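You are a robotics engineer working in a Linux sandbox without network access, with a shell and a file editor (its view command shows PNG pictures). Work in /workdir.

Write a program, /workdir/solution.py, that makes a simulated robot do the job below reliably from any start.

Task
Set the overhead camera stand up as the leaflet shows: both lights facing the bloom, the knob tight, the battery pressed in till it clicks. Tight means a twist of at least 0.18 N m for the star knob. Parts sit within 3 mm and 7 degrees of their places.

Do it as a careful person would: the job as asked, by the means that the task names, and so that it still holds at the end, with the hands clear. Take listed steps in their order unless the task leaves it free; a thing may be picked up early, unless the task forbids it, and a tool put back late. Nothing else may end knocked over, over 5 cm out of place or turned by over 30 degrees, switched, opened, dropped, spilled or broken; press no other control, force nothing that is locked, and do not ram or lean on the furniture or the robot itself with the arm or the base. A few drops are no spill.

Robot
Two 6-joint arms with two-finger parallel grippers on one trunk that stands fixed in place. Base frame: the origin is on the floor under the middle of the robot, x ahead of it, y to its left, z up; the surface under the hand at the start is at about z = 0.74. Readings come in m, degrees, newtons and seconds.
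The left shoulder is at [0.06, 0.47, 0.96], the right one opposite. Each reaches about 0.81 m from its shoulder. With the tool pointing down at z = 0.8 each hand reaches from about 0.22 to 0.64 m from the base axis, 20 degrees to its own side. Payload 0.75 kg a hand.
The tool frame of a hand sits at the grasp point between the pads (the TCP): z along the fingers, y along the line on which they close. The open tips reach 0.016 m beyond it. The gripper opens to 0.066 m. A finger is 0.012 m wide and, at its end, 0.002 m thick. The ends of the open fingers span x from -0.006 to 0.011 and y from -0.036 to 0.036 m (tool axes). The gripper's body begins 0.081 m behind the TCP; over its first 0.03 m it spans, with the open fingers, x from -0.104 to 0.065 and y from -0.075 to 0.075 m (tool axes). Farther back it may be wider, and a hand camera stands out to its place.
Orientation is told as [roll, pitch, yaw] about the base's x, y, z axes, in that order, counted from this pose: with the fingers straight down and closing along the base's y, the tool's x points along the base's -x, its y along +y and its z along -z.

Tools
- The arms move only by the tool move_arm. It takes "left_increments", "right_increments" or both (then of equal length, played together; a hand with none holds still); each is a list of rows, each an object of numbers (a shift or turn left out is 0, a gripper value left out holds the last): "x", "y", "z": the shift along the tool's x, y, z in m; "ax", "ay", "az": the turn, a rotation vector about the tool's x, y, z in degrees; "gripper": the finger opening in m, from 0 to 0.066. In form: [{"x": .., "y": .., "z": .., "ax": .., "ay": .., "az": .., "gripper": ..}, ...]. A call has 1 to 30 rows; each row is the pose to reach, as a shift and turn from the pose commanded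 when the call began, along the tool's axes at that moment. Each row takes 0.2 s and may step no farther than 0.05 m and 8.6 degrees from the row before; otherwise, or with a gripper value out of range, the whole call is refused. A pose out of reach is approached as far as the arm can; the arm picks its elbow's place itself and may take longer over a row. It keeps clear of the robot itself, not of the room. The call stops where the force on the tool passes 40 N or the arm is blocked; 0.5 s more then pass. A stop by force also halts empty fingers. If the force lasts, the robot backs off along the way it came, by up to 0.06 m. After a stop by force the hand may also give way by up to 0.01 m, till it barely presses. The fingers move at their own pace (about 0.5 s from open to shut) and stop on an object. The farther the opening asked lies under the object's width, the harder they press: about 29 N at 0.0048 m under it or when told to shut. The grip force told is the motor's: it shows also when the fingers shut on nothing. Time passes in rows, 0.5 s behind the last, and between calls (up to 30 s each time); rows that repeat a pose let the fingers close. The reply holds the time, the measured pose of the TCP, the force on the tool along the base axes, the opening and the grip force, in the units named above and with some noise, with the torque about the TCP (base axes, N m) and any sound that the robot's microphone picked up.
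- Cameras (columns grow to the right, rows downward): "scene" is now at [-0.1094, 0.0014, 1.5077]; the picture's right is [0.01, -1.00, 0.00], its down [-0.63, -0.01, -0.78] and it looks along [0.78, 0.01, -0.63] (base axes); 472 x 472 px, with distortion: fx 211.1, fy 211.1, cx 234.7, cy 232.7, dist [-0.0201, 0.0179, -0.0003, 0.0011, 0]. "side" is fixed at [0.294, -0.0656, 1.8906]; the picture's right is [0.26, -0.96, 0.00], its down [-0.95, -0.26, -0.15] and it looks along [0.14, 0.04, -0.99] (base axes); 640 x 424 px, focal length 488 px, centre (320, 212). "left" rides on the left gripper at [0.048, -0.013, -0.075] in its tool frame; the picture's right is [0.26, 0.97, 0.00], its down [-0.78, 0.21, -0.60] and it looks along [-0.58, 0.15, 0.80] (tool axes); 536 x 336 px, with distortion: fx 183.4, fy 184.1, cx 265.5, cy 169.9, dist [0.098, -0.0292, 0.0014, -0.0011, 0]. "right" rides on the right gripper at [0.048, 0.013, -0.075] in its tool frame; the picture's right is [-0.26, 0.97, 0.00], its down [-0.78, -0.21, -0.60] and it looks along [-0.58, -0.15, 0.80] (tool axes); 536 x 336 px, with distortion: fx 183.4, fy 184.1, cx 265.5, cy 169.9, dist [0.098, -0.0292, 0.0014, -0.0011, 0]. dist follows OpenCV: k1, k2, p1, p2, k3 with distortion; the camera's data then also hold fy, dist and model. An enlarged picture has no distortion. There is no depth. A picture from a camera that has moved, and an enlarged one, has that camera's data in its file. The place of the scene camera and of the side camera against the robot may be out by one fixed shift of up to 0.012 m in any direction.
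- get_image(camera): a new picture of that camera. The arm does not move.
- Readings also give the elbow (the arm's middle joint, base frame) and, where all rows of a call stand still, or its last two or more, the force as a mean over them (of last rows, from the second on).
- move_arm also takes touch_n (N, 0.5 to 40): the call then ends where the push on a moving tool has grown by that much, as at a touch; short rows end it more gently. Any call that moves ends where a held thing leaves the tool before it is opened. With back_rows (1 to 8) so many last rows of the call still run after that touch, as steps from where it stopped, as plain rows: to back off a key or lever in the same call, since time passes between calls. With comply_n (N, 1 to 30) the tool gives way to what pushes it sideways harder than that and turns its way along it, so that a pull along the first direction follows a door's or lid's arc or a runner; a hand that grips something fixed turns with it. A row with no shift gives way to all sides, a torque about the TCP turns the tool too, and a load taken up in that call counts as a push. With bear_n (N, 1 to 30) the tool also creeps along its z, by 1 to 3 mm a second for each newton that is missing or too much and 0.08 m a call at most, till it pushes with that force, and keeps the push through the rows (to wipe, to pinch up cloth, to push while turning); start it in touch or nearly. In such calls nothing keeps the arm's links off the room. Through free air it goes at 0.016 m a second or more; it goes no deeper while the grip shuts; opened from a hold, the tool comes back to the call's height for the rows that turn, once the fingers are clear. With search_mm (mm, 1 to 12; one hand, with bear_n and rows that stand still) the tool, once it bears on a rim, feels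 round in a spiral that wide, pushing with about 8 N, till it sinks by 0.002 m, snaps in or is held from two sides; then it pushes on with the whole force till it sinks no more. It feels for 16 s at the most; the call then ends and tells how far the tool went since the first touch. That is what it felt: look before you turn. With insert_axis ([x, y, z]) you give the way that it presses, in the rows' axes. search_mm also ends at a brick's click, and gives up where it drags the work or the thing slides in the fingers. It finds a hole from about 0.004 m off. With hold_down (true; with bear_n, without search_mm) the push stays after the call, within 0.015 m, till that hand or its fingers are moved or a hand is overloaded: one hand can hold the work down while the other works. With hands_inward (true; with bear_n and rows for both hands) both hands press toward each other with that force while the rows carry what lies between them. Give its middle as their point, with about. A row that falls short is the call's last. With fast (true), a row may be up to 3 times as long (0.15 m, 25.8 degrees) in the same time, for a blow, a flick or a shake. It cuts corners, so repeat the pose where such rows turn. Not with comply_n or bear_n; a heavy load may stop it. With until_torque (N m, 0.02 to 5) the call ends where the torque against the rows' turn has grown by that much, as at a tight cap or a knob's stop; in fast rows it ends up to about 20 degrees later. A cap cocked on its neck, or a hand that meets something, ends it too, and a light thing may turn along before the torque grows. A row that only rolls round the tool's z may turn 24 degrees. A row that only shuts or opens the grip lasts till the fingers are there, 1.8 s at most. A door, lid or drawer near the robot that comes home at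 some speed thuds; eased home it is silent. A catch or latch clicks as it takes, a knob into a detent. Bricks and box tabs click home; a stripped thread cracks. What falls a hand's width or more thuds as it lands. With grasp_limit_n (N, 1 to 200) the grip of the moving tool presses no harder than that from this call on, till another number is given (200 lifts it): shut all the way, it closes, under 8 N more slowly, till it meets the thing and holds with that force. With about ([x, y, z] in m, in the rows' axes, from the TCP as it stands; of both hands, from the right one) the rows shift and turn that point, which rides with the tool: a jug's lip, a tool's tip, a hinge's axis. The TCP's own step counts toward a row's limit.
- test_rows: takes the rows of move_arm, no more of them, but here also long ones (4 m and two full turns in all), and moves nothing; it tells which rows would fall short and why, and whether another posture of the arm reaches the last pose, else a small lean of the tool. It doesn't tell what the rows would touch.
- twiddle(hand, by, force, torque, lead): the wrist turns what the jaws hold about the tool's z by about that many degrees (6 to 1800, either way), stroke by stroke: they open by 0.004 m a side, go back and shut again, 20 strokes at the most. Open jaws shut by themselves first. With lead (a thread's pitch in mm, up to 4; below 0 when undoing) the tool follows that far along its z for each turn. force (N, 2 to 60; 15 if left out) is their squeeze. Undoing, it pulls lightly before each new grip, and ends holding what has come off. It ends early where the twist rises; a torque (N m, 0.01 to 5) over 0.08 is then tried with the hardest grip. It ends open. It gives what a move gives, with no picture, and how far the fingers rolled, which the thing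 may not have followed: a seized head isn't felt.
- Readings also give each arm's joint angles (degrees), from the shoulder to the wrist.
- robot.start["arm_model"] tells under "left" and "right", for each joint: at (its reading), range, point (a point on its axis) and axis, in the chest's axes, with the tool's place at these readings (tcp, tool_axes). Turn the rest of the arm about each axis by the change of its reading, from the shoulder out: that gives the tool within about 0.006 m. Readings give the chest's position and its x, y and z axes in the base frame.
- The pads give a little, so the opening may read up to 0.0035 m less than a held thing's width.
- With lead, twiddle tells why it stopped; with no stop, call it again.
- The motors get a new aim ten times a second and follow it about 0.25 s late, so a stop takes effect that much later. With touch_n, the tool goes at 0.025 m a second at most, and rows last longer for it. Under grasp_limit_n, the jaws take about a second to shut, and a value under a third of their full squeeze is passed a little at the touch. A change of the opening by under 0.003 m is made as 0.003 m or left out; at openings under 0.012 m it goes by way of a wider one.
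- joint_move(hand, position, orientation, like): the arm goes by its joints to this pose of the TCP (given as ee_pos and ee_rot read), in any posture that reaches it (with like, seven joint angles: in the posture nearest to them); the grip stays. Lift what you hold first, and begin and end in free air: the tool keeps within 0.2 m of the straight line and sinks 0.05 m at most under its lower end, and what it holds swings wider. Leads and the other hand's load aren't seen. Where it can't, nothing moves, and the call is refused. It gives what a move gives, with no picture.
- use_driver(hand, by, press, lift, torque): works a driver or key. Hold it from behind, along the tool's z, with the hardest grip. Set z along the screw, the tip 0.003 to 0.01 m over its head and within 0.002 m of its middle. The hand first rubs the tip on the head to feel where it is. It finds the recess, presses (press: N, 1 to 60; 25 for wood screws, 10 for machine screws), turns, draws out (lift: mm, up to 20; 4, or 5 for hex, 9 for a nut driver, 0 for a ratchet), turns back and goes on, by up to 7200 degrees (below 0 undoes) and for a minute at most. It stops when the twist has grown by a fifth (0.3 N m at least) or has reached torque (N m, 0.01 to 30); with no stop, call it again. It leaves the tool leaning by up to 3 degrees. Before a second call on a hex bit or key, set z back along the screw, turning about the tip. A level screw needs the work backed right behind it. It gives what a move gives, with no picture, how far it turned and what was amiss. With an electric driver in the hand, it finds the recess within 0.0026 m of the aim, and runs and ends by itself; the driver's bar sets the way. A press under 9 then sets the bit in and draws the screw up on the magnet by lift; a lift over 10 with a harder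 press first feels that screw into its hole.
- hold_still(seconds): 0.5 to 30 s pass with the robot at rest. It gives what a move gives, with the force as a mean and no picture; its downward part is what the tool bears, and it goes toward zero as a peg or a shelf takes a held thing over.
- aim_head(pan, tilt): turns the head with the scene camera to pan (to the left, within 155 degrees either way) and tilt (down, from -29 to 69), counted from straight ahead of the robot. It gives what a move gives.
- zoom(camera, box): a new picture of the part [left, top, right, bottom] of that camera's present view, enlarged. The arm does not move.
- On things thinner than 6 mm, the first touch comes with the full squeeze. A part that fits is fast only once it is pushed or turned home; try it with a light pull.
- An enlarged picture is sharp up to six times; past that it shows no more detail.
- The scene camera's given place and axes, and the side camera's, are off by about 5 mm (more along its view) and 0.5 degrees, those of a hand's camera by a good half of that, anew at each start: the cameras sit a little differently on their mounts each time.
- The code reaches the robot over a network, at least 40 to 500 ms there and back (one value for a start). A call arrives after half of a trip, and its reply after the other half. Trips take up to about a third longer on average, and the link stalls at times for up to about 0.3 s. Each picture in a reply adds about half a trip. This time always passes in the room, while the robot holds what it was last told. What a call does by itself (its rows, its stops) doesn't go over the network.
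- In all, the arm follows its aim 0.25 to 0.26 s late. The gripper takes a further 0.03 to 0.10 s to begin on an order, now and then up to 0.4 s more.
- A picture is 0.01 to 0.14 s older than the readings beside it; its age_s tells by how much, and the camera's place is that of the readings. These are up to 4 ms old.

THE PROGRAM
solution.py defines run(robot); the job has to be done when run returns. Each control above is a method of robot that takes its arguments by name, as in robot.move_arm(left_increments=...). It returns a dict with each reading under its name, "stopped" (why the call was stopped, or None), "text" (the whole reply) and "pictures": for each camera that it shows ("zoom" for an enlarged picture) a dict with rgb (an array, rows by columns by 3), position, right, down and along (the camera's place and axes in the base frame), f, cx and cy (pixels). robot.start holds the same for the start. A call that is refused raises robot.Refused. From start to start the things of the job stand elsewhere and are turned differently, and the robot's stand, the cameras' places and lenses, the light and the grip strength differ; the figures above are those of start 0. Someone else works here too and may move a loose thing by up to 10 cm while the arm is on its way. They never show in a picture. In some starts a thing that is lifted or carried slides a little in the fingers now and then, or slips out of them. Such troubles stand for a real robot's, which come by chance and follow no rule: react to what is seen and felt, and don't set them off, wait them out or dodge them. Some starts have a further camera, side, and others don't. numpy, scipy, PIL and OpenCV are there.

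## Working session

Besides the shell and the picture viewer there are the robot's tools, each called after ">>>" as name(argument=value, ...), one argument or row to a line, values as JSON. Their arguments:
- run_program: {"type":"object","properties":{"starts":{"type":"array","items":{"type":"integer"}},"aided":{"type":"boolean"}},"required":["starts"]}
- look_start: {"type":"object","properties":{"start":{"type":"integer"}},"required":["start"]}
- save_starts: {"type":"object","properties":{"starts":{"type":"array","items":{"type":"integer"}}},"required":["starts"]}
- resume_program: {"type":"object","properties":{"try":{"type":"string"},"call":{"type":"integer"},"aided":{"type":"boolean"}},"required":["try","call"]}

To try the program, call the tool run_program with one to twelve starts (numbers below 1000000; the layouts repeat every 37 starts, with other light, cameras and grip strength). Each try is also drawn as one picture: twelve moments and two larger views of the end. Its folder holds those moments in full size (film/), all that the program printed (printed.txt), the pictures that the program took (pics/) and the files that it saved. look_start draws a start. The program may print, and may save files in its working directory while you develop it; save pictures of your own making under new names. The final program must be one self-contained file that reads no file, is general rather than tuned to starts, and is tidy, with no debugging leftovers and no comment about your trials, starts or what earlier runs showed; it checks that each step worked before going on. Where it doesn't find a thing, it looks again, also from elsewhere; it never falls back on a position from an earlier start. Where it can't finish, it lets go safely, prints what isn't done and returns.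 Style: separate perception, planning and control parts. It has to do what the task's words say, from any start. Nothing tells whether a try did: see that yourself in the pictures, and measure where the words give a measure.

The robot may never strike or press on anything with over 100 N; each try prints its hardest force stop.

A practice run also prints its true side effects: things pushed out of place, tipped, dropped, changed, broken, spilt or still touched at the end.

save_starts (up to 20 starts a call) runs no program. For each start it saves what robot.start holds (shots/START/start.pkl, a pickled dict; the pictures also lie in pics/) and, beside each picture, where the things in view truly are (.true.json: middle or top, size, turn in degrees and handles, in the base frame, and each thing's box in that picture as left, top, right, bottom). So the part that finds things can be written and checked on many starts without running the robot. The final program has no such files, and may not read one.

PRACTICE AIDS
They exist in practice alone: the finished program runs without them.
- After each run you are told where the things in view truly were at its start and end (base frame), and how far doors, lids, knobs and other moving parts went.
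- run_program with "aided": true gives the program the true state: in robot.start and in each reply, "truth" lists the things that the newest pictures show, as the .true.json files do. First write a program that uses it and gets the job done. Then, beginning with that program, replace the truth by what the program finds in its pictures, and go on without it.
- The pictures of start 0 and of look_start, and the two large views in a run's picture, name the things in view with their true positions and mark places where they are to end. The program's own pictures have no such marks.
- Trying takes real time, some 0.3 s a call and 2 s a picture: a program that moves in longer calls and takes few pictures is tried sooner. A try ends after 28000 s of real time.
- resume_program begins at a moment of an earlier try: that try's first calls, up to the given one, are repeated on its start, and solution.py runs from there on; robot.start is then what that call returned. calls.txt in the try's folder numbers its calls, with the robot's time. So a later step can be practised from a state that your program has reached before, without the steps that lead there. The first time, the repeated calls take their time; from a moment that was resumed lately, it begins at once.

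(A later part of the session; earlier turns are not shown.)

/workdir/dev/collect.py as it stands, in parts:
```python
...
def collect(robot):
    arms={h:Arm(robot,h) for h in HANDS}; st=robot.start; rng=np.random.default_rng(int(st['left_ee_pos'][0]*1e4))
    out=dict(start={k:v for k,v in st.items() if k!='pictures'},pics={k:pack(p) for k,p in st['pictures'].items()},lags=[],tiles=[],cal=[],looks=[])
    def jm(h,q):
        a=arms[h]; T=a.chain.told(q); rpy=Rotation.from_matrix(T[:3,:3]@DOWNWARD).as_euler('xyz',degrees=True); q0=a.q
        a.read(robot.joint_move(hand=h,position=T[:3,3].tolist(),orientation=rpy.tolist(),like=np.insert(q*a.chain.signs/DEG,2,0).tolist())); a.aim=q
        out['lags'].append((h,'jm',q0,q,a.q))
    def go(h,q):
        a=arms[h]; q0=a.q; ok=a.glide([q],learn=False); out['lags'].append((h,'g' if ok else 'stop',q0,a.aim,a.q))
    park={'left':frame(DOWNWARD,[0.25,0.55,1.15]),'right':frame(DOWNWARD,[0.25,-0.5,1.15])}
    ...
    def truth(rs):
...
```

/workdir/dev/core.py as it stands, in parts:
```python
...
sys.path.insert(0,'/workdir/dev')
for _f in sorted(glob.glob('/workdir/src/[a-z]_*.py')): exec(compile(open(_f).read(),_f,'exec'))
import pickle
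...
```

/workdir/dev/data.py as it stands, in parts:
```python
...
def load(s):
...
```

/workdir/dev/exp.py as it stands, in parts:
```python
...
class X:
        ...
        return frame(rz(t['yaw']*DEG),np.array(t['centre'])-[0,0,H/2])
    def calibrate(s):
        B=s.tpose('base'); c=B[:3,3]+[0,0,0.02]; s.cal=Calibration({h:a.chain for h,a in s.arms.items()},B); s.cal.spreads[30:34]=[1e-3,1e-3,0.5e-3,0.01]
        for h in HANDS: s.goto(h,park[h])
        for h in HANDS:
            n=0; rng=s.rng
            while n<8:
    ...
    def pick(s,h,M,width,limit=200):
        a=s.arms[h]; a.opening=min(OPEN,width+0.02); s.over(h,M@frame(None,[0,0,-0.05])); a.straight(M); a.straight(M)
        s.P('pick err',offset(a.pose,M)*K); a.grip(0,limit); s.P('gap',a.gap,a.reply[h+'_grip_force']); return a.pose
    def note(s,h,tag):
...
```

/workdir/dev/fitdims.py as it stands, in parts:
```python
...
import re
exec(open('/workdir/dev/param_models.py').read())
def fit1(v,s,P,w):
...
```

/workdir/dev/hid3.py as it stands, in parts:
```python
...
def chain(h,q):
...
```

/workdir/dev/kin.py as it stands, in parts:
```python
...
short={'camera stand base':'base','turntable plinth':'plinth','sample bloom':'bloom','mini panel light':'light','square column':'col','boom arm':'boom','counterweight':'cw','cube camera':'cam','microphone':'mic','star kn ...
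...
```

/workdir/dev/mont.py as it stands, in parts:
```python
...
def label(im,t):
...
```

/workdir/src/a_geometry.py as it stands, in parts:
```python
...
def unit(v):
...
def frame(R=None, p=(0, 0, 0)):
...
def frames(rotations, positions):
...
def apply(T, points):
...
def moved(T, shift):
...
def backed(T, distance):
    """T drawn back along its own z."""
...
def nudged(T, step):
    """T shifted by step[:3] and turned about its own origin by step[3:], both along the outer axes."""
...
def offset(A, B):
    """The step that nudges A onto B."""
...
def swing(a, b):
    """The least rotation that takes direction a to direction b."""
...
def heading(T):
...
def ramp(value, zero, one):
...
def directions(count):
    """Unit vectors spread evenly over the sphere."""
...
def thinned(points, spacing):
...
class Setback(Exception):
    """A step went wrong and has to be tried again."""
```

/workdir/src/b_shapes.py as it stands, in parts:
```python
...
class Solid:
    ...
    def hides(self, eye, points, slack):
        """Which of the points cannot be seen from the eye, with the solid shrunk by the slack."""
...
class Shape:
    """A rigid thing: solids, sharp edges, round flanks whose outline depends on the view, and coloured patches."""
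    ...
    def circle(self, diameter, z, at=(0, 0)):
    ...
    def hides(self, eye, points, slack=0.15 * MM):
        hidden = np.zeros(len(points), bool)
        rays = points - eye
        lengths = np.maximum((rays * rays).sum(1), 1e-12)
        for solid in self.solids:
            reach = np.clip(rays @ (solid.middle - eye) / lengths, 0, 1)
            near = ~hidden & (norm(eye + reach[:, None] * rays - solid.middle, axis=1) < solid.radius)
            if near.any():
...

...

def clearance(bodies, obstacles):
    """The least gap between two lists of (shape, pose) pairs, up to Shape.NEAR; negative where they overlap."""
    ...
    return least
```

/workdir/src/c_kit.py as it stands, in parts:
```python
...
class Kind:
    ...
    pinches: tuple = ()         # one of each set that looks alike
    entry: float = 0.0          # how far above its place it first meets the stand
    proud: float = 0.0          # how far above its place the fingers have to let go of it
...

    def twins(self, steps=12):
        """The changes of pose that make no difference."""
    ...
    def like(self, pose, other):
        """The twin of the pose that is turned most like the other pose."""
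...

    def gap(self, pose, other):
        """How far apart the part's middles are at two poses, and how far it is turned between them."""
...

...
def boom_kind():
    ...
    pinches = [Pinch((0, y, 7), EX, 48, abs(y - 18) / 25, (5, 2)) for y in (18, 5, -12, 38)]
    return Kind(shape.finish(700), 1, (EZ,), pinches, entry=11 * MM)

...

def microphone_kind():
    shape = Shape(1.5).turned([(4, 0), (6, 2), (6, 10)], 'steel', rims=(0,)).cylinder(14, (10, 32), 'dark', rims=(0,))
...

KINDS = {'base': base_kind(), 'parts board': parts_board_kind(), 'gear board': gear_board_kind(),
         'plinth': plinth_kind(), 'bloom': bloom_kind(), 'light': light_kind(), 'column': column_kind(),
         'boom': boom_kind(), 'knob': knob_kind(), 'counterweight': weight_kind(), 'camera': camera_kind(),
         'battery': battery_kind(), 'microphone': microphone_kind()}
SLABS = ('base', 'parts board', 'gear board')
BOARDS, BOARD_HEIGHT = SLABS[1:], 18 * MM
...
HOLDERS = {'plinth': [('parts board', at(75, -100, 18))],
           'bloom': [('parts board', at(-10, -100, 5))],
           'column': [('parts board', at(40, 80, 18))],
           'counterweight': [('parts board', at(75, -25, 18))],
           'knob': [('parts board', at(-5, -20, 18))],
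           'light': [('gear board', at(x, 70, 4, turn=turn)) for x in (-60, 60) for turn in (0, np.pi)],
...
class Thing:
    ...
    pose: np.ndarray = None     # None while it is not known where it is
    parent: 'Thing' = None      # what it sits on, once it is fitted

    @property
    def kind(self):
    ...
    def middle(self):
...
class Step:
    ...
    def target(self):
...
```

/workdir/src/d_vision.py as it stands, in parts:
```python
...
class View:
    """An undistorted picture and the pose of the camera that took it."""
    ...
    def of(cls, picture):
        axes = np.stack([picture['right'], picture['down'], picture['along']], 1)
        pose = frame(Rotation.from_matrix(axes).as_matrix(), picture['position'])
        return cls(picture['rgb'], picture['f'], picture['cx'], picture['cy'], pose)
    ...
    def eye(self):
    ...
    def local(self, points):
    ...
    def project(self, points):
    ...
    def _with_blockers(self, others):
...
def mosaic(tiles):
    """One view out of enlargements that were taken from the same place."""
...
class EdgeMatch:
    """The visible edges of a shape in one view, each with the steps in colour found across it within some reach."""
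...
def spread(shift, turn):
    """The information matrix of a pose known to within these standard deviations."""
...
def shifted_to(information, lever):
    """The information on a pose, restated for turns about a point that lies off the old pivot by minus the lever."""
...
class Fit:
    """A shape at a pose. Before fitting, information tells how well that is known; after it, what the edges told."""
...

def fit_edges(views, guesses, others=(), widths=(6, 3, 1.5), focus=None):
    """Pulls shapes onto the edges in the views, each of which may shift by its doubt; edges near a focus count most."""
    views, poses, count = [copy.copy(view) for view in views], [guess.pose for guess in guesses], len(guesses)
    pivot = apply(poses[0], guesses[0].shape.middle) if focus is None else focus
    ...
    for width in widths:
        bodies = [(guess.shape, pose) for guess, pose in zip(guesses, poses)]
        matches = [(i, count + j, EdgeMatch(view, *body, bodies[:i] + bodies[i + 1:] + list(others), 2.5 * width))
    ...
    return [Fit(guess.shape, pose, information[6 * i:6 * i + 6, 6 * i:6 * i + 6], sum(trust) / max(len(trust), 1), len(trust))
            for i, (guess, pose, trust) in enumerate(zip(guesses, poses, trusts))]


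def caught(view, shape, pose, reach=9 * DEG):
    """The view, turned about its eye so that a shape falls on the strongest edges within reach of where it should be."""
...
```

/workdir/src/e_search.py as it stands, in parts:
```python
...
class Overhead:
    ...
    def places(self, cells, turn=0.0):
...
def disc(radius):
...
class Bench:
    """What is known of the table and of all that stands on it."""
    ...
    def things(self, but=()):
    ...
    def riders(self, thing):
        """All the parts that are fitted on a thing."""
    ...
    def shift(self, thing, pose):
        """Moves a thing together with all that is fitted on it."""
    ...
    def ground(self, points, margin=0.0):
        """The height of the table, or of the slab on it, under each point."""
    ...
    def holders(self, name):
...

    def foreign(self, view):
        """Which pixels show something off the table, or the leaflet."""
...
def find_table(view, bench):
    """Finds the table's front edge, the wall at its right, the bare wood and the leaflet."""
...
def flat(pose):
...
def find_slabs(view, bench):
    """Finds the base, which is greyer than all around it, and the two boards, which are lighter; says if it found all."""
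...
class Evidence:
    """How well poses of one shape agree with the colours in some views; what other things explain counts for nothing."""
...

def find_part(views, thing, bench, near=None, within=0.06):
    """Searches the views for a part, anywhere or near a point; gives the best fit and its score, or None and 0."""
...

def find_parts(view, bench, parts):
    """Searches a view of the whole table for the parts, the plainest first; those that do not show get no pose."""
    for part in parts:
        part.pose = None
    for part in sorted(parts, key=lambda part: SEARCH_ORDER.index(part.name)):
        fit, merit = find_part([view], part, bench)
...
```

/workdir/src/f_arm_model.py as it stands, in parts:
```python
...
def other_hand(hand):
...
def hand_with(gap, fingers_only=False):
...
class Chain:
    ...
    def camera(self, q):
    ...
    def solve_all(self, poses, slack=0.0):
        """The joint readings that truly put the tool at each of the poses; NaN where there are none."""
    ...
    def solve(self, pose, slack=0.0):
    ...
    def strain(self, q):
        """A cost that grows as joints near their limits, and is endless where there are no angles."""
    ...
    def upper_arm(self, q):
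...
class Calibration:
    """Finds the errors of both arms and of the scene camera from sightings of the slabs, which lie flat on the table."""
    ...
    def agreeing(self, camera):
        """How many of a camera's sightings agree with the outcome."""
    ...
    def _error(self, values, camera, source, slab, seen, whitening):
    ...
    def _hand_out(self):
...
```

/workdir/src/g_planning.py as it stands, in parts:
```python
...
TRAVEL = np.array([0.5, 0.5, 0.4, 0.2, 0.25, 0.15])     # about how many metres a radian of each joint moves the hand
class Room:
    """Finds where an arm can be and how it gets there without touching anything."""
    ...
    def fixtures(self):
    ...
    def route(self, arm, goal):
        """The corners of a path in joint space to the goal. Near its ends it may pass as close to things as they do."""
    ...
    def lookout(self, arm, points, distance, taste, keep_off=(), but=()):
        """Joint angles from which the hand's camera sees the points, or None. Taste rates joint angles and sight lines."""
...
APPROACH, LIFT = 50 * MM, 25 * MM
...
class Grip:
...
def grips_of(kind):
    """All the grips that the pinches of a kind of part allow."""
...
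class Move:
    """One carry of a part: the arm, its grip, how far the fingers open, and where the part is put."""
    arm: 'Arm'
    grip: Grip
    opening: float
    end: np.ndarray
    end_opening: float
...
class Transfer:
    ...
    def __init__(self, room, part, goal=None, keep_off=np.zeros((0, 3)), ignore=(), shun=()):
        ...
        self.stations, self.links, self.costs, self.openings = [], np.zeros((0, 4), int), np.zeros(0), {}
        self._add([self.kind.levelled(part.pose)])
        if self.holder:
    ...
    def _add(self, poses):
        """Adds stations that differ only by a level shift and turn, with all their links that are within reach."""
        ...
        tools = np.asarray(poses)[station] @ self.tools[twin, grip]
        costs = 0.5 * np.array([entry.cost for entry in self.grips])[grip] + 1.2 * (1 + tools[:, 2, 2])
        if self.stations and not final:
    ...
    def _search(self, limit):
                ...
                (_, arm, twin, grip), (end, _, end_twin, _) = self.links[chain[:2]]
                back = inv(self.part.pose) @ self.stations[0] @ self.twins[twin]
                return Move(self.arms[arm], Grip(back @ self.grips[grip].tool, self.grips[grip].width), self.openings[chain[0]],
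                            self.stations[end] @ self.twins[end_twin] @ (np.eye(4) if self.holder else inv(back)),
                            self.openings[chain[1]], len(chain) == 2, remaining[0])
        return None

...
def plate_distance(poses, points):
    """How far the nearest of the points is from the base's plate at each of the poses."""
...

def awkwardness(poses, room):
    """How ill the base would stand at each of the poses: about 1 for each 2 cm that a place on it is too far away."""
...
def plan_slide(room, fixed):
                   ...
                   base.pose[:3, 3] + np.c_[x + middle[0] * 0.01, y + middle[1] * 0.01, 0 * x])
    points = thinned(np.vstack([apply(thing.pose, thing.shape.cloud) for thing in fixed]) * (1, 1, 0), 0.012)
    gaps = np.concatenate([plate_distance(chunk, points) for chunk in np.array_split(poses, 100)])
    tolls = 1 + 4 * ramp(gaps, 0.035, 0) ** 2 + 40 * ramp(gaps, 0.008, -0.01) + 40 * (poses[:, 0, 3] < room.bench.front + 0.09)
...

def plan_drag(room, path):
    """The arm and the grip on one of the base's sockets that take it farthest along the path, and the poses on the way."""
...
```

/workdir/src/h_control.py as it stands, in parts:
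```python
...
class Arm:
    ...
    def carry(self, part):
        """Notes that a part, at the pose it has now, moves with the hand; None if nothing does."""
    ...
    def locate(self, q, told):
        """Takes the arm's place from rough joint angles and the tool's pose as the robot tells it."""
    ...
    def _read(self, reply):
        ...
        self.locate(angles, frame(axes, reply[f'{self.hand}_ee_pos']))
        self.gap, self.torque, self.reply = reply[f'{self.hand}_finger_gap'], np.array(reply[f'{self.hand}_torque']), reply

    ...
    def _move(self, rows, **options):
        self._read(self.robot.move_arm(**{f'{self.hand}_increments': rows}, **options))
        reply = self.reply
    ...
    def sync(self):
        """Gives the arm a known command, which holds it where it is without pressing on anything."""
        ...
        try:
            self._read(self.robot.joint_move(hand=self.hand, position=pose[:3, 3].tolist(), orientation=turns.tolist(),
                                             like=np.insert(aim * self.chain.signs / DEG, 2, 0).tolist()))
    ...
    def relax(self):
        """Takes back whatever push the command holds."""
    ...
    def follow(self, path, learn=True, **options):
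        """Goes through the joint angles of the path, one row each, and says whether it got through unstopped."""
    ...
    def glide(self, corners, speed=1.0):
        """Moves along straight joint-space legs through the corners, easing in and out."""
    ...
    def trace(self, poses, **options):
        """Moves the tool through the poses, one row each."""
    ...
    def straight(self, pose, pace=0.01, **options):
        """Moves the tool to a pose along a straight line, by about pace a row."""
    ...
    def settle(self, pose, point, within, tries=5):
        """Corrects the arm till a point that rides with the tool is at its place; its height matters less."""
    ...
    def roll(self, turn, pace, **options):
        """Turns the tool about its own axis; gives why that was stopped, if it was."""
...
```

```bash
cd /workdir && python3 - <<'EOF'
def sub(f,a,b):
    s=open(f).read(); assert s.count(a)==1,(f,a,s.count(a)); open(f,'w').write(s.replace(a,b))
f='src/g_planning.py'
sub(f,'''    """One carry of a part: the arm, its grip, how far the fingers open, and where the part is put."""
    arm: 'Arm'
    grip: Grip
    opening: float
''','''    """One carry of a part: the arm and its grip, and the part's pose and the fingers' opening at either end."""
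    arm: 'Arm'
    grip: Grip
    start: np.ndarray
    opening: float
''')
sub(f,"self._add([self.kind.levelled(part.pose)])","self._add([part.pose if self.holder else self.kind.levelled(part.pose)])")
sub(f,'''                back = inv(self.part.pose) @ self.stations[0] @ self.twins[twin]
                return Move(self.arms[arm], Grip(back @ self.grips[grip].tool, self.grips[grip].width), self.openings[chain[0]],
                            self.stations[end] @ self.twins[end_twin] @ (np.eye(4) if self.holder else inv(back)),
                            self.openings[chain[1]], len(chain) == 2, remaining[0])
''','''                return Move(self.arms[arm], self.grips[grip], self.stations[0] @ self.twins[twin], self.openings[chain[0]],
                            self.stations[end] @ self.twins[end_twin], self.openings[chain[1]], len(chain) == 2, remaining[0])
''')
s=open(f).read(); a=s.index('def plan_drag')
s=s[:a]+'''def plan_drag(room, path, fixed):
    """An arm, its grip on one of the base's sockets, and a pose on the path to which that grip can take the base straight."""
    base, points = room.bench['base'], footprints(fixed)
    riding = [base, *room.bench.riders(base)]
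    around, aboard = room.fixtures() + room.bench.bodies(riding), [(thing.shape, thing.pose) for thing in riding]
    grips = grips_of(base.kind)
    for count in range(len(path), 1, -1):
        step = offset(base.pose, path[count - 1])
        poses = np.array([nudged(base.pose, step * part) for part in np.linspace(0, 1, 7)])
        tight = plate_distance(poses, points).min() < min(plate_distance(path[:count], points).min() - 4 * MM, 0.02)
        if count > 2 and (norm(step[:3]) > 0.15 or abs(step[5]) > 52 * DEG or tight):
            continue
        choices = []
        for arm, grip in itertools.product(room.arms.values(), grips):
            tools = poses @ grip.tool
            angles = arm.chain.solve_all(np.array([backed(tools[0], APPROACH), *tools, backed(tools[-1], APPROACH)]))
            if np.abs(np.diff(angles, axis=0)).max() < 30 * DEG:
                choices.append((arm.chain.strain(angles).max() + grip.cost + 2 * (1 + tools[0, 2, 2]), arm, grip, angles))
        for _, arm, grip, angles in sorted(choices, key=lambda choice: choice[0]):
            hands = [arm.chain.bodies(q, grip.width + 16 * MM) for q in angles]
            if clearance(hands[0] + hands[1], aboard) > 2 * MM and all(clearance(hand, around) > 6 * MM for hand in hands):
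                return arm, grip, path[count - 1]
    raise Setback('neither hand can take hold of the base')


def plan_poke(room, point):
    """An arm, and a pose from which its shut fingertips can press straight down on the point."""
    turns = np.array([swing(EZ, way) @ rz(roll) for way in directions(1500) if way[2] < -0.8 for roll in np.arange(12) * np.pi / 6])
    poses, choices = frames(turns, point - turns @ FINGERTIP), []
    for arm in room.arms.values():
        costs = arm.chain.strain(arm.chain.solve_all(moved(poses, 0.03 * EZ))) + 15 * (1 + poses[:, 2, 2]) + np.abs(poses[:, 2, 0])
        choices += [(cost, arm, pose) for cost, pose in zip(costs, poses) if cost < 9]
    obstacles = room.fixtures() + room.bench.bodies([room.bench['battery']])
    for _, arm, pose in sorted(choices, key=lambda choice: choice[0]):
        q = arm.chain.solve(pose)
        if q is not None and clearance(arm.chain.bodies(q, 0), obstacles) > 5 * MM:
            return arm, pose
    raise Setback('neither hand can press there')
'''
open(f,'w').write(s)
sub(f,'''def awkwardness(''','''def footprints(things):
    return thinned(np.vstack([apply(thing.pose, thing.shape.cloud) for thing in things]) * (1, 1, 0), 0.012)


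def awkwardness(''')
sub(f,'''    points = thinned(np.vstack([apply(thing.pose, thing.shape.cloud) for thing in fixed]) * (1, 1, 0), 0.012)
''','''    points = footprints(fixed)
''')
f='src/c_kit.py'
sub(f,'''    def gap(self''','''    def levelled(self, pose):
        """The same pose, but for a round part with its x level."""
        return pose if self.folds else pose @ frame(rz(np.arctan2(-pose[2, 0], pose[2, 1])))

    def gap(self''')
sub(f,'''    entry: float = 0.0 ''','''    foot: tuple = (0, 0, 0)     # the point at which it first meets the stand
    entry: float = 0.0 ''')
sub(f,"# how far above its place it first meets the stand","# how far above its place it is then")
sub(f,"(EZ,), pinches, entry=11 * MM)","(EZ,), pinches, (0, 27.5 * MM, 0), entry=11 * MM)")
sub('src/b_shapes.py','''def clearance(''','''def hidden_by(bodies, eye, points):
    """Which of the points are covered by one of the (shape, pose) pairs."""
    hidden = np.zeros(len(points), bool)
    for shape, pose in bodies:
        back = inv(pose)
        hidden[~hidden] = shape.hides(apply(back, eye), apply(back, points[~hidden]))
    return hidden


def clearance(''')
sub('src/d_vision.py','''        hidden = np.zeros(len(points), bool)
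        for shape, pose in self._with_blockers(others):
            back = inv(pose)
            hidden[~hidden] = shape.hides(apply(back, self.eye), apply(back, points[~hidden]))
        return hidden
''','''        return hidden_by(self._with_blockers(others), self.eye, points)
''')
sub('src/d_vision.py','''def fit_edges(''','''def guess(thing, shift, turn, about=None, axes=np.eye(3)):
    """A thing at its present pose, which may be off by so much along the axes and about a point, by default its middle."""
    change = block_diag(axes, axes)
    lever = (thing.middle if about is None else about) - thing.pose[:3, 3]
    return Fit(thing.shape, thing.pose, shifted_to(change @ spread(shift, turn) @ change.T, lever))


def fit_edges(''')
s=open('src/d_vision.py').read()
a=s.index('def fit_edges'); b=s.index('def caught'); s=s[:a]+s[a:b].replace('guess.','entry.').replace('for guess in','for entry in').replace('for guess, pose','for entry, pose').replace('(guess, pose, trust)','(entry, pose, trust)')+s[b:]
open('src/d_vision.py','w').write(s)
sub('src/e_search.py','''    def foreign(self''','''    def clutter(self, but):
        """Points on the table, in plan, that nothing should be put on: parts, rims, holes, cloths."""
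        points = [apply(thing.pose, thing.shape.edge_points if thing.name in BOARDS else thing.shape.cloud) for thing in self.things(but)]
        points += [pose[None, :3, 3] for name in HOLDERS for pose in self.holders(name)]
        covered = self.bare.places(np.argwhere(cv2.morphologyEx((self.bare.grid < 0.5).astype(np.uint8), cv2.MORPH_OPEN, disc(6))))
        return np.vstack([np.vstack(points)[:, :2], covered[self.ground(covered) == TABLE][::3]])

    def foreign(self''')
EOF
cat > src/i_eyes.py <<'EOF'


# ======================================================================================================================
# Perception: taking pictures, and keeping the bench up to date with them
# ======================================================================================================================

class Eyes:
    """The head's camera and the two on the hands."""

    ZOOM = 6

    def __init__(self, robot, arms, bench):
        self.robot, self.arms, self.bench = robot, arms, bench
        self.lenses = {hand: View.of(robot.start['pictures'][hand]) for hand in HANDS}
        self.scene_error = np.zeros(6)

    def aim_head(self, pan=0):
        self.robot.aim_head(pan=pan, tilt=50)
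        self.lenses['scene'] = View.of(self.robot.get_image(camera='scene')['pictures']['scene'])

    def _lens(self, camera):
        lens, arm = copy.copy(self.lenses[camera]), self.arms.get(camera)
        lens.pose = arm.chain.camera(arm.q) if arm else nudged(lens.pose, self.scene_error)
        return lens

    def _zoom(self, camera, centre, factor):
        half = self.lenses[camera].size / factor / 2
        centre = np.clip(centre, half, self.lenses[camera].size - half)
        view = View.of(self.robot.zoom(camera=camera, box=np.r_[centre - half, centre + half].tolist())['pictures']['zoom'])
        if camera in self.arms:
            self.arms[camera].locate(self.arms[camera].q, view.pose @ inv(self.arms[camera].chain.told_mount))
        view.pose = self._lens(camera).pose
        return self._with_arms(view, camera)

    def _with_arms(self, view, camera):
        bodies = []
        for hand, arm in self.arms.items():
            own = [(hand_with(arm.gap, fingers_only=True), arm.pose)]
            bodies += own if hand == camera else arm.chain.bodies(arm.q, arm.gap) + [arm.chain.upper_arm(arm.q)]
        view.blockers = [(shape, inv(view.pose) @ pose) for shape, pose in bodies]
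        return view

    def look(self, camera, point, span, doubt=1.0):
        """An enlarged view that shows about span metres around a point."""
        lens = self._lens(camera)
        factor = lens.size.min() * max(lens.local(point)[2], 0.02) ** 2 / norm(point - lens.eye) / lens.f / span
        view = self._zoom(camera, lens.project(point), np.clip(factor, 1.2, self.ZOOM))
        view.doubt = doubt
        return view

    def overview(self):
        """The whole table, put together from enlarged tiles."""
        lens = self._lens('scene')
        pixels = lens.project(np.array([[x, y, z] for x, z in ((0.18, TABLE), (0.78, TABLE), (0.66, 0.95)) for y in (-0.72, 0.66)]))
        tile = lens.size[0] / self.ZOOM
        spans = zip(np.maximum(pixels.min(0), 0) + tile / 2, np.minimum(pixels.max(0), lens.size) - tile / 2)
        centres = itertools.product(*(np.linspace(low, high, int((high - low) / (tile - 7)) + 2) for low, high in spans))
        return self._with_arms(mosaic([self._zoom('scene', np.array(centre), self.ZOOM) for centre in centres]), 'scene')

    def sight_slab(self, calibration, camera, slab):
        """Measures a slab's pose as one camera sees it, for the calibration."""
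        view = self.look(camera, slab.middle, 0.3 if camera in HANDS else 0.34, doubt=0)
        view = caught(view, slab.shape, slab.pose, 9 * DEG if camera in HANDS else 1 * DEG)
        fit, = fit_edges([view], [guess(slab, 15 * MM, 4 * DEG)], self.bench.bodies([slab]), (7, 4, 2.5, 1.5))
        if fit.support > 0.5 and fit.count > 80:
            calibration.add(camera, self.arms[camera].q if camera in HANDS else self.lenses[camera].pose, slab.name, view, fit)
            self.scene_error = calibration.scene_error

    def refit(self, views, guesses, widths=(8, 4, 2, 1.5), focus=None):
        """Fits things, given with their guesses, to the views, notes their poses, and says how well the first one shows."""
        fits = fit_edges(views, list(guesses.values()), self.bench.bodies(guesses), widths, focus)
        for thing, fit in reversed(list(zip(guesses, fits))):
            self.bench.shift(thing, fit.pose)
        for arm in self.arms.values():
            arm.carry(arm.load)
        thing = next(iter(guesses))
        return Evidence(views[:1], thing, thing.middle, self.bench).merit(thing.kind, fits[0])

    def watch(self, arm, thing, shift=2 * MM, turn=2 * DEG):
        """Corrects a thing's pose by one hand's camera alone, and says how well it shows."""
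        view = self.look(arm.hand, thing.middle, 2 * thing.shape.radius + 0.03, doubt=0)
        return self.refit([view], {thing: guess(thing, shift, turn)}, (12, 6, 3, 1.5))

    def in_hand(self, arm, doubt=1.0):
        """A guess for the part in the fingers, which mostly slides along them and pivots between them."""
        return guess(arm.load, np.array([2, 0.5, 2]) * MM * doubt, np.array([1.5, 5, 1.5]) * DEG * doubt,
                     apply(arm.pose, FINGERTIP), arm.pose[:3, :3])

    def measure_load(self, arm):
        """Finds how the part sits in the fingers, and says how well it shows."""
        part = arm.load
        views = [self.look(camera, part.middle, 2 * part.shape.radius + 0.03, camera != arm.hand) for camera in (arm.hand, 'scene')]
        return self.refit(views, {part: self.in_hand(arm)}, (14, 7, 3, 1.5))

    def measure_joint(self, arm, step, cameras, first=False):
        """Finds how a part, held or let go, stands to what it goes on; the first camera is the arm's own."""
        part, parent = arm.load or step.part, step.parent
        mouth = apply(step.target, part.kind.foot + part.kind.entry * EZ)
        centre = (mouth + 2 * apply(part.pose, np.array(part.kind.foot)) + part.middle) / 4
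        spans = [(camera, 0.1) for camera in cameras] + [(camera, 0.24) for camera in cameras if first and camera in HANDS]
        views = [self.look(camera, centre, span, camera != arm.hand) for camera, span in spans]
        tilt = 0.25 if parent.name == 'base' else 1.5
        guesses = {part: self.in_hand(arm, 1 if first else 0.6) if arm.load else guess(part, 3 * MM, 3 * DEG),
                   parent: guess(parent, (2 if first else 0.6) * MM, np.array([tilt, tilt, 1.5]) * DEG * (1 if first else 0.4), mouth)}
        return self.refit(views, guesses, (10, 5, 2.5, 1.5), mouth)
EOF
cat > src/j_skills.py <<'EOF'


# ======================================================================================================================
# Control: the things a pair of hands can do
# ======================================================================================================================

class Worker:
    """Looks, picks, puts down, fits, screws, presses and slides. A skill that goes wrong raises a Setback."""

    def __init__(self, robot):
        self.arms = {hand: Arm(robot, hand) for hand in HANDS}
        self.bench = Bench()
        self.room = Room(self.bench, self.arms)
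        self.eyes = Eyes(robot, self.arms, self.bench)

    # ---- getting about and looking

    def go(self, arm, goal):
        """Takes an arm to joint angles, or its tool to a pose, by a free route."""
        q = goal if goal.ndim == 1 else arm.chain.solve(goal, 5 * DEG)
        if q is None:
            raise Setback(f'the {arm.hand} hand cannot reach its goal')
        arm.glide(self.room.route(arm, q), 0.7 if arm.load else 1)

    def park(self, *arms):
        for arm in arms or sorted(self.arms.values(), key=lambda arm: -arm.pose[2, 3]):
            if np.abs(arm.q - arm.rest).max() > 8 * DEG:
                self.go(arm, arm.rest)
            if not arm.load and arm.opening < OPEN:
                arm.grip(OPEN)

    def partner(self, arm):
        return self.arms[other_hand(arm.hand)]

    def nearest_arm(self, point):
        return min(self.arms.values(), key=lambda arm: norm(point - arm.chain.shoulder))

    def calibrate(self):
        """Looks at the slabs from many sides, to learn where the hands and the cameras truly are; says if that worked."""
        calibration = Calibration({hand: arm.chain for hand, arm in self.arms.items()}, self.bench)
        for slab in self.bench.slabs.values():
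            self.eyes.sight_slab(calibration, 'scene', slab)
        for arm in self.arms.values():
            board = min((self.bench[name] for name in BOARDS), key=lambda slab: norm(slab.middle - arm.chain.shoulder))
            visited = [arm.q]

            def taste(angles, sights):
                novelty = np.min([norm((angles - q) * (1, 1, 1, 1, 1.5, 0.6), axis=1) for q in visited], axis=0)
                return 6 * ramp(sights[:, 2], 0.72, 0.4) - 1.5 * np.minimum(novelty, 1.6) + 0.6 * norm((angles - arm.q) * TRAVEL, axis=1)

            for i, slab in enumerate([self.bench['base']] * 3 + [board] * 6 + [self.bench['base']] * 4):
                q = self.room.lookout(arm, slab.middle[None], 0.26 if i < 4 else 0.22, taste, but=[slab])
                if q is not None:
                    self.go(arm, q)
                    visited.append(q)
                    self.eyes.sight_slab(calibration, arm.hand, slab)
            self.park(arm)
        return all(calibration.agreeing(hand) >= 8 for hand in HANDS)

    def examine(self, part):
        """Looks at a part and at the loose parts next to it from three sides, to find just how they lie."""
        arm, sights = self.nearest_arm(part.middle), []
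        self.park(self.partner(arm))
        near = [other for other in self.bench.things([part]) if other.name not in SLABS and not other.parent and not other.examined
                and clearance([(other.shape, other.pose)], [(part.shape, part.pose)]) < Shape.NEAR]
        views = {thing: [] for thing in [part, *near]}

        def taste(angles, ways):
            alike = np.max([ways @ sight for sight in sights] or [0 * ways[:, 0]], axis=0)
            return 3 * np.abs(ways[:, 2] - 0.75) + 4 * ramp(alike, 0.55, 1) + 1.5 * norm((angles - arm.q) * TRAVEL, axis=1)

        for _ in range(3):
            arm.opening = OPEN
            q = self.room.lookout(arm, apply(part.pose, part.shape.skin[::40]), 0.09 + 0.7 * part.shape.radius, taste, but=[part])
            if q is not None:
                self.go(arm, q)
                sights.append(unit(arm.chain.camera(arm.q)[:3, 3] - part.middle))
            for thing, seen in views.items():
                seen.append(self.eyes.look('scene' if q is None else arm.hand, thing.middle, 2 * thing.shape.radius + 0.05, 0.4))
        for thing in [*near, part]:
            fit, merit = find_part(views[thing], thing, self.bench, thing.middle)
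            if merit > 0.3 and norm(apply(fit.pose, thing.shape.middle) - thing.middle) < 0.035:
                thing.pose, thing.examined = fit.pose, True
            elif thing is part:
                raise Setback(f'the {part.name} is not where it was')

    # ---- picking and putting down

    def take_hold(self, arm, thing, grip, opening):
        """Brings the open fingers round a thing, watching it on the way, and shuts them."""
        self.park(self.partner(arm))
        arm.opening = opening
        self.go(arm, backed(thing.pose @ grip.tool, APPROACH))
        for distance in (18 * MM, 0):
            if self.eyes.watch(arm, thing) < 0.1:
                raise Setback(f'the {thing.name} is not where it was')
            arm.straight(backed(thing.pose @ grip.tool, distance), pace=8 * MM if distance else 4 * MM)
        arm.settle(thing.pose @ grip.tool, FINGERTIP, 1 * MM, 3)
        arm.grip(0, thing.kind.squeeze)
        if abs(arm.gap - grip.width) > (2.5 if thing.kind.crispness == 1 else 6) * MM:
            self.let_go(arm, opening)
            raise Setback(f'the fingers did not close on the {thing.name} as they should')

    def let_go(self, arm, opening):
        arm.relax()
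        arm.carry(None)
        arm.grip(opening)
        arm.straight(backed(arm.pose, APPROACH - 5 * MM), pace=6 * MM)

    def pick(self, part, move):
        arm, part.pose = move.arm, move.start
        self.take_hold(arm, part, move.grip, move.opening)
        part.pose, part.examined, width = arm.pose @ inv(move.grip.tool), False, arm.gap
        arm.carry(part)
        arm.straight(moved(arm.pose, (part.kind.entry + LIFT) * EZ), pace=5 * MM)
        if arm.gap < width - 4 * MM or self.eyes.measure_load(arm) < 0:
            raise Setback(f'the {part.name} did not come along')

    def put_down(self, move):
        arm, part = move.arm, move.arm.load
        self.go(arm, moved(move.end, LIFT * EZ) @ inv(arm.held))
        self.eyes.measure_load(arm)
        arm.straight(moved(move.end, 4 * MM * EZ) @ inv(arm.held), pace=5 * MM)
        arm.straight(moved(move.end, -1.5 * MM * EZ) @ inv(arm.held), pace=2 * MM, learn=False)
        self.let_go(arm, move.end_opening)
        part.pose = move.end

    # ---- fitting

    def post_observer(self, arm, step, tool):
        """Brings the other hand's camera to where it sees the joint from the side; gives the cameras to use."""
        observer, kind = self.partner(arm), arm.load.kind
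        mouth = apply(step.target, kind.foot + (kind.entry + 3 * MM) * EZ)
        own = unit((arm.chain.camera(arm.q)[:3, 3] - mouth) * (1, 1, 0))
        angles = arm.chain.solve_all(np.array([tool, backed(tool, APPROACH), moved(tool, kind.entry * EZ)]), 8 * DEG)
        keep_off = [body for q in angles if not np.isnan(q[0]) for body in arm.chain.bodies(q, OPEN)]
        if kind.screwed:
            keep_off += [(hand_with(OPEN), tool @ frame(rz(turn))) for turn in np.arange(12) * np.pi / 6]

        def taste(angles, ways):
            return 3 * np.abs(ways[:, 2] - 0.35) + 1.2 * np.abs(ways @ own) + 0.7 * norm((angles - observer.q) * TRAVEL, axis=1)

        points = mouth + np.array([EX, EY, -EX, -EY, EZ]) * 6 * MM
        q = self.room.lookout(observer, points, 0.16 if kind.screwed else 0.12, taste, keep_off, [arm.load])
        if q is None:
            return [arm.hand, 'scene']
        self.go(observer, q)
        return [arm.hand, observer.hand, 'scene']

    def fit(self, step, move):
        """Lines the held part up over its place by sight, eases it in, pushes it home and lets go."""
        arm, part, kind = move.arm, move.arm.load, move.arm.load.kind
        foot = np.array(kind.foot, float)

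        def tool(height, aside=np.zeros(3)):
            return moved(kind.like(step.target, move.end), height * step.target[:3, 2] + aside) @ inv(arm.held)

        def miss():
            return (apply(part.pose, foot) - apply(kind.like(step.target, move.end), foot)) @ step.target[:3, :3]

        self.go(arm, tool(kind.entry + LIFT))
        cameras = self.post_observer(arm, step, tool(kind.proud))
        if self.eyes.measure_joint(arm, step, cameras, first=True) < 0:
            raise Setback(f'the {part.name} does not show in the fingers')
        arm.straight(tool(kind.entry + 4 * MM), pace=5 * MM)
        self.eyes.measure_joint(arm, step, cameras)
        for attempt in range(12):
            aside = step.target[:3, :3] @ rz(2.4 * attempt)[:, 0] * 0.35 * MM * np.sqrt(max(attempt - 2, 0))
            arm.straight(tool(kind.entry + 2 * MM, aside), pace=2 * MM, learn=attempt == 0)
            arm.settle(tool(kind.entry + 2 * MM, aside), apply(arm.held, foot), 0.45 * MM)
            arm.straight(tool(kind.entry - 5 * MM, aside), pace=1 * MM, learn=False)
            if miss()[2] > kind.entry - 3 * MM:
                self.stir(arm, tool(kind.entry - 4 * MM, aside), 1.2 * MM)
            self.eyes.measure_joint(arm, step, cameras)
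            if miss()[2] < kind.entry - 2.5 * MM and norm(miss()[:2]) < 2 * MM:
                break
        else:
            arm.straight(moved(arm.pose, LIFT * EZ), learn=False)
            raise Setback(f'the {part.name} does not go in')
        depth = 6 * MM if kind.screwed else kind.proud
        for push in (2 * MM, 5 * MM, 9 * MM):
            arm.straight(tool(depth - push), pace=2 * MM, learn=False)
            if miss()[2] < depth + 1 * MM:
                break
            self.stir(arm, tool(depth - push), 1.5 * MM)
        if kind.screwed:
            self.screw(arm, step)
        self.let_go(arm, move.end_opening)
        step.part, part.pose = part, kind.like(part.pose, step.target)
        return cameras

    @staticmethod
    def stir(arm, tool, radius):
        """Moves the tool round a pose in a small level spiral, out and back."""
        turns = np.arange(1, 25) * np.pi / 4
        arm.trace([moved(tool, rz(turn)[:, 0] * radius * np.sin(turn / 6) ** 2) for turn in turns], learn=False)

    def screw(self, arm, step):
        """Turns the knob down stroke by stroke, and then tightens it."""
        arm.relax()
        arm.roll(160 * DEG - arm.q[5], 15 * DEG, bear_n=5)
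        for _ in range(14):
            arm.grip(0.046)
            arm.roll(-60 * DEG * int((arm.q[5] + 170 * DEG) / (60 * DEG)), 23 * DEG)
            arm.grip(0, 12)
            if arm.roll(min(300 * DEG, 150 * DEG - arm.q[5]), 15 * DEG, until_torque=0.12) and self.tighten(arm):
                return
        raise Setback('the knob does not get tight')

    @staticmethod
    def tighten(arm):
        arm.grip(0)
        for _ in range(14):
            arm.roll(1.5 * DEG, 0.6 * DEG)
            if abs(arm.torque @ arm.pose[:3, 2]) > 0.36:
                return True
        return False

    def press(self, step):
        """Presses a part down with the shut fingertips till it clicks; says if it did."""
        part = step.part
        top = np.array([0, 0, part.shape.high[2]])
        arm, home = plan_poke(self.room, apply(step.target, top))
        height = (part.pose[:3, 3] - step.target[:3, 3])[2]
        arm.opening = 0
        self.go(arm, moved(home, (height + 0.015) * EZ))
        arm.straight(moved(home, (height + 3 * MM) * EZ), pace=4 * MM)
        arm.settle(moved(home, (height + 3 * MM) * EZ), FINGERTIP, 1 * MM)
        clicked = False
        for depth in np.arange(0, 30, 4) * MM:
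            arm.straight(moved(home, -depth * EZ), pace=2 * MM, learn=False, touch_n=35)
            clicked = 'click' in arm.reply['text']
            if clicked:
                break
        arm.relax()
        arm.straight(moved(home, 0.035 * EZ), pace=5 * MM, learn=False)
        return clicked

    # ---- sliding the base

    def drag_base(self, arm, grip, goal):
        base = self.bench['base']
        self.take_hold(arm, base, grip, grip.width + 16 * MM)
        start, step = base.pose, offset(base.pose, goal)
        held, count = inv(start) @ arm.pose, int(max(norm(step[:3]) / (8 * MM), abs(step[5]) / (2.5 * DEG))) + 2
        arm.trace([nudged(start, step * (i + 1) / count) @ held for i in range(count)], learn=False)
        self.bench.shift(base, flat(arm.pose @ inv(held)))
        self.let_go(arm, grip.width + 22 * MM)
EOF
python3 - <<'EOF'
def sub(f,a,b):
    s=open(f).read(); assert s.count(a)==1,(f,a,s.count(a)); open(f,'w').write(s.replace(a,b))
sub('/workdir/src/c_kit.py',"once it is fitted\n","once it is fitted\n    examined: bool = False      # whether its pose comes from a close look\n")
sub('/workdir/src/e_search.py',"        part.pose = None\n","        part.pose, part.examined = None, False\n")
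EOF
cat > dev/trial.py <<'EOF'
"""dev wrapper: runs the src with logging hooks"""
import glob,sys,time,pickle,traceback,os,functools as _ft
sys.path.insert(0,'/workdir/dev')
for _f in sorted(glob.glob('/workdir/src/[a-z]_*.py')): exec(compile(open(_f).read(),_f,'exec'))
from mont import mont,label
from kin import short
LONG=dict(base='base',plinth='plinth',bloom='bloom',light='light',col='column',boom='boom',knob='knob',cw='counterweight',cam='camera',bat='battery',mic='microphone',B1='parts board',B2='gear board')
np.set_printoptions(precision=1,suppress=True,linewidth=220)
K6=np.array([1e3]*3+[57.3]*3)
class G: n=0; t=0; log=None; truth={}; t0=time.time(); pic=0; job=None; last=None
def L(*a):
    if G.log is None: G.log=open('log.txt','w')
    print(f'{G.n:4d} {time.time()-G.t0:4.0f}s',*a,file=G.log,flush=True)
class Rec:
    def __init__(s,robot): s.r=robot; s.start=robot.start; s.Refused=robot.Refused; s.calls=open('moves.txt','w')
    def __getattr__(s,name):
        f=getattr(s.r,name)
        def call(**k):
            try: r=f(**k)
            except s.Refused as e: L('REFUSED',name,str(e)[:200]); raise
            G.n+=1
            for t in r.get('truth',[]):
                n=LONG.get(short.get(t['name']))
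                if n: G.truth[n]=[u for u in G.truth.get(n,[]) if n=='light' and u[1]==G.n]+[(t,G.n)]
            if 'left_ee_pos' in r:
                G.last=r; h=k.get('hand') or ('left' if 'left_increments' in k else 'right')
                extra=[l for l in r['text'].split('\n') if l and not l.startswith(('t:','left_','right_','chest','head',"left joints","right joints"))]
                if extra: L('  !',' '.join(extra)[:230])
                print(G.n,r['t'],name,h,len(k.get(h+'_increments',[])),{a:b for a,b in k.items() if a not in('left_increments','right_increments','position','orientation','like','hand')},r[h+'_ee_pos'],r[h+'_force'],r[h+'_torque'],r[h+'_finger_gap'],r[h+'_grip_force'],file=s.calls,flush=True)
            return r
        return call
def tr(thing):
    c=G.truth.get(thing.name)
    if not c or thing.pose is None: return ''
    t,n=min(c,key=lambda u:norm(thing.middle-u[0]['centre']))
    return f'[err {(thing.middle-t["centre"])*1e3} tilt {np.arccos(np.clip(thing.pose[2,2],-1,1))/DEG:.0f}/{t["tilt"]}{" old" if G.n-n>6 else ""}]'
def draw(view,items,others=()):
    im=(255*(view.rgb/255.)**0.7).astype('u1')
    for k,(shape,pose) in enumerate(items):
        m=EdgeMatch(view,shape,pose,list(others)+items[:k]+items[k+1:],3)
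        for u,v in m.pixels: cv2.circle(im,(int(round(u*16)),int(round(v*16))),11,((0,255,0),(255,0,255),(0,255,255))[k],-1,cv2.LINE_AA,4)
    return im
def save(tag,ims):
    os.makedirs('v',exist_ok=True); ims=[cv2.resize(i,(i.shape[1]*336//i.shape[0],336)) for i in ims]
    cv2.imwrite(f'v/{G.n:04d}_{tag}.jpg',label(np.hstack(ims),f'{G.n} {tag}')[...,::-1],[1,88])
def hook(owner,name,before=None,after=None):
    f=owner[name] if isinstance(owner,dict) else getattr(owner,name)
    @_ft.wraps(f)
    def g(*a,**k):
        c=before(*a,**k) if before else None; t=time.time(); r=f(*a,**k); G.dt=time.time()-t
        if after: after(r,c,*a,**k)
        return r
    if isinstance(owner,dict): owner[name]=g
    else: setattr(owner,name,g)
def _fe(r,c,views,guesses,others=(),*a,**k): G.fits=(views,r,others)
hook(globals(),'fit_edges',None,_fe)
def _refit(r,c,s,views,guesses,*a,**k):
    _,fits,others=G.fits; th=list(guesses)
    L('   refit',sys._getframe(2).f_code.co_name,f'{r:.2f}',*[f'| {t.name} s{f.support:.2f} n{f.count} d{offset(frame(g.pose[:3,:3],apply(g.pose,t.shape.middle)),frame(f.pose[:3,:3],t.middle))*K6}' for t,f,g in zip(th,fits,guesses.values())],tr(th[0]))
    save(th[0].name.replace(' ',''),[draw(v,[(f.shape,f.pose) for f in fits],others) for v in views[:3]])
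hook(Eyes,'refit',None,_refit)
def _fp(r,c,views,thing,bench,near=None,*a,**k):
    if near is None: return
    if r[0] is None: L('   find',thing.name,'NONE'); save('none',[v.rgb for v in views]); return
    T=Thing(thing.name,r[0].pose); L('   find',thing.name,f'{r[1]:.2f} s{r[0].support:.2f} moved {(T.middle-near)*1e3} {G.dt:.1f}s',tr(T)); save('find_'+thing.name,[draw(v,[(T.shape,T.pose)]) for v in views[:3]])
hook(globals(),'find_part',None,_fp)
def _fps(r,c,view,bench,parts):
    L('survey',f'front {bench.front:.3f} wall {bench.wall:.2f}',f'base {bench["base"].pose[:2,3]*1e3} {heading(bench["base"].pose)/DEG:.0f}',[p.name for p in parts if p.pose is None],f'{G.dt:.0f}s')
    im=(255*(view.rgb/255.)**0.7).astype('u1')
    for t in bench.things():
        for u,v in EdgeMatch(view,t.shape,t.pose,(),3).pixels: cv2.circle(im,(int(u),int(v)),1,(0,255,0),-1)
    os.makedirs('v',exist_ok=True); cv2.imwrite(f'v/{G.n:04d}_survey.jpg',im[...,::-1])
hook(globals(),'find_parts',None,_fps)
def _ss(r,c,s,cal,camera,slab):
    v,f,o=G.fits; f=f[0]; e=cal._error(cal.values,*cal.sightings[-1]) if len(cal.sightings)>c else None; cal._hand_out(); G.cal=cal
    G.cl=getattr(G,'cl',[])+[f'{camera[0]}{slab.name[0]}{f.support*10:.0f}'+('-' if e is None else f'/{(e**2).mean():.1f}')]
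    if e is None or (e**2).mean()>6: save('cal',[draw(v[0],[(f.shape,f.pose)],o)])
hook(Eyes,'sight_slab',lambda s,cal,*a:len(cal.sightings),_ss)
def _cal(r,c,s):
    cal=G.cal; L('calibrated',r,' '.join(G.cl),'| final',' '.join(f'{(cal._error(cal.values,*x)**2).mean():.1f}' for x in cal.sightings)); G.cl=[]; cal._hand_out()
    for h in HANDS: L('   ',h,cal.values[cal.FIELDS[h]]/np.r_[[DEG]*6,[MM]*3,[DEG]*3,[MM]*3,[DEG]*2])
    L('    scene',cal.scene_error*K6,*[tr(t) for t in s.bench.slabs.values()])
hook(Worker,'calibrate',None,_cal)
def _plan(r,c,s):
    if r is None: L(' plan',s.part.name,'NONE',len(s.openings),f'{G.dt:.1f}s'); return
    g=r.grip.tool; tl=lambda P:f'{np.arccos(-(P@g)[2,2])/DEG:.0f}'
    L(' plan',s.part.name,'held' if s.holder else '',r.arm.hand,f'cost {r.cost:.1f} last {r.last} w{r.grip.width*1e3:.0f} tip {apply(g,FINGERTIP)*1e3} tilts {tl(r.start)}>{tl(r.end)} open {r.opening*1e3:.0f},{r.end_opening*1e3:.0f} to {r.end[:3,3]*1e3} st {len(s.stations)} chk {len(s.openings)} {G.dt:.1f}s')
hook(Transfer,'plan',None,_plan)
hook(Room,'route',None,lambda r,c,s,arm,goal:G.dt>1.5 and L('   route',len(r),f'{G.dt:.1f}s'))
hook(Room,'lookout',None,lambda r,c,*a,**k:(G.dt>1.5 or r is None) and L('   lookout',r is not None,f'{G.dt:.1f}s'))
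hook(Worker,'take_hold',None,lambda r,c,s,arm,th,g,o:L('  hold',th.name,f'gap {arm.gap*1e3:.1f}/{g.width*1e3:.0f}',offset(th.pose@g.tool,arm.pose)*K6))
hook(Worker,'drag_base',lambda s,arm,g,goal:L(' drag',arm.hand,f'w{g.width*1e3:.0f} tilt {np.arccos(-g.tool[2,2])/DEG:.0f}',offset(s.bench['base'].pose,goal)*K6),None)
def _mj(r,c,s,arm,step,*a,**k):
    p=arm.load or step.part; T=p.kind.like(step.target,p.pose); f=np.array(p.kind.foot,float)
    L('  joint',p.name,(apply(p.pose,f)-apply(T,f))@step.target[:3,:3]*1e3,offset(T,p.pose)[3:]/DEG,f'entry {p.kind.entry*1e3:.0f} gap {arm.gap*1e3:.1f}')
hook(Eyes,'measure_joint',None,_mj)
def dump(w,name):
    r=w.eyes.robot; w.eyes.robot=None
    for a in w.arms.values(): a.robot=None
    pickle.dump((G.n,{h:{k:v for k,v in a.__dict__.items()} for h,a in w.arms.items()},w.bench,w.eyes.lenses,w.eyes.scene_error),open(name+'.pkl','wb')); w.eyes.robot=r
    for a in w.arms.values(): a.robot=r
    L('== saved',name)
def restore(robot,path):
    G.n,arms,bench,lenses,err=pickle.load(open(path,'rb')); w=Worker.__new__(Worker); w.arms={}
    for h,d in arms.items(): a=w.arms[h]=Arm.__new__(Arm); a.__dict__.update(d); a.robot=robot
    w.bench=bench; w.room=Room(bench,w.arms); w.eyes=Eyes.__new__(Eyes); w.eyes.__dict__.update(robot=robot,arms=w.arms,bench=bench,lenses=lenses,scene_error=err)
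    return w
EOF
cat > solution.py <<'EOF'
import sys; sys.path.insert(0,'/workdir/dev')
from trial import *
def run(robot):
    robot=Rec(robot)
    try: go(robot)
    except Exception: L(traceback.format_exc())
def go(robot):
    w=Worker(robot); e=w.eyes; b=w.bench
    for a in w.arms.values(): a.sync()
    w.park(); e.aim_head(); V=e.overview(); L(find_slabs(V,b)); find_table(V,b); find_parts(V,b,b.parts)
    w.calibrate(); dump(w,'cal')
    P=[]
    for h,a in w.arms.items():
        for g in (0.066,0.04,0.02,0):
            a.grip(g); v=e.look(h,apply(a.pose,np.array([0,0,0.0])),0.09 if g>0.05 else 0.06); P.append((h,a.gap,v.rgb,v.f,v.centre,inv(a.pose)@v.pose,a.chain.told_mount))
        a.grip(OPEN)
    pickle.dump(P,open('fing.pkl','wb'))
    for h,a in w.arms.items():
        B=b['parts board' if h=='left' else 'gear board']
        X=apply(B.pose,np.array([0.03,0.03,0.018] if h=='left' else [-0.02,-0.035,0.018]))
        T=frame(DOWNWARD,X+0.016*EZ); a.opening=0; w.go(a,moved(T,0.03*EZ)); a.straight(moved(T,0.004*EZ))
        for d in (-4,-8,-12): a.straight(moved(T,d*MM*EZ),pace=0.001,learn=False); L('touch',h,d,offset(T,a.pose)*K6)
        a.relax(); a.straight(moved(T,0.04*EZ)); H=moved(T,0.03*EZ); rng=np.random.default_rng(1)
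        for mode in ('vert','diag','diag slow'):
            E=[]
            for i in range(8):
                goal=moved(H,np.r_[rng.normal(size=2)*0.5*MM,0]); q=a.chain.solve(goal); top=a.chain.solve(moved(goal,0.008*EZ))
                if mode!='vert': top=top+np.array([0.5,0,0,1,0,0])*DEG; top[4]=q[4]+np.sign(top[4]-q[4])*max(abs(top[4]-q[4]),1*DEG); top[2]=q[2]+np.sign(top[2]-q[2])*max(abs(top[2]-q[2]),0.7*DEG)
                a.follow([top]*2,learn=False); a.follow(np.linspace(a.q,q,16 if 'slow' in mode else 5)[1:]); E.append(offset(goal,a.pose)[:3]*1e3)
            L(mode,h,*np.array(E).T)
        w.park(a)
EOF
cd dev && python3 -c "
import time;t=time.time()
from trial import *
print(time.time()-t)
for n,k in KINDS.items():
    if k.pinches: t=time.time(); print(n,len(grips_of(k)),'%.1f'%(time.time()-t),end='; ')
"
```

```text
0.9555814266204834
base 210 0.5; plinth 384 0.2; bloom 192 0.1; light 914 0.7; column 216 0.2; boom 502 0.5; knob 452 0.2; counterweight 384 0.1; camera 768 0.4; battery 768 0.5; microphone 316 0.4; 
```

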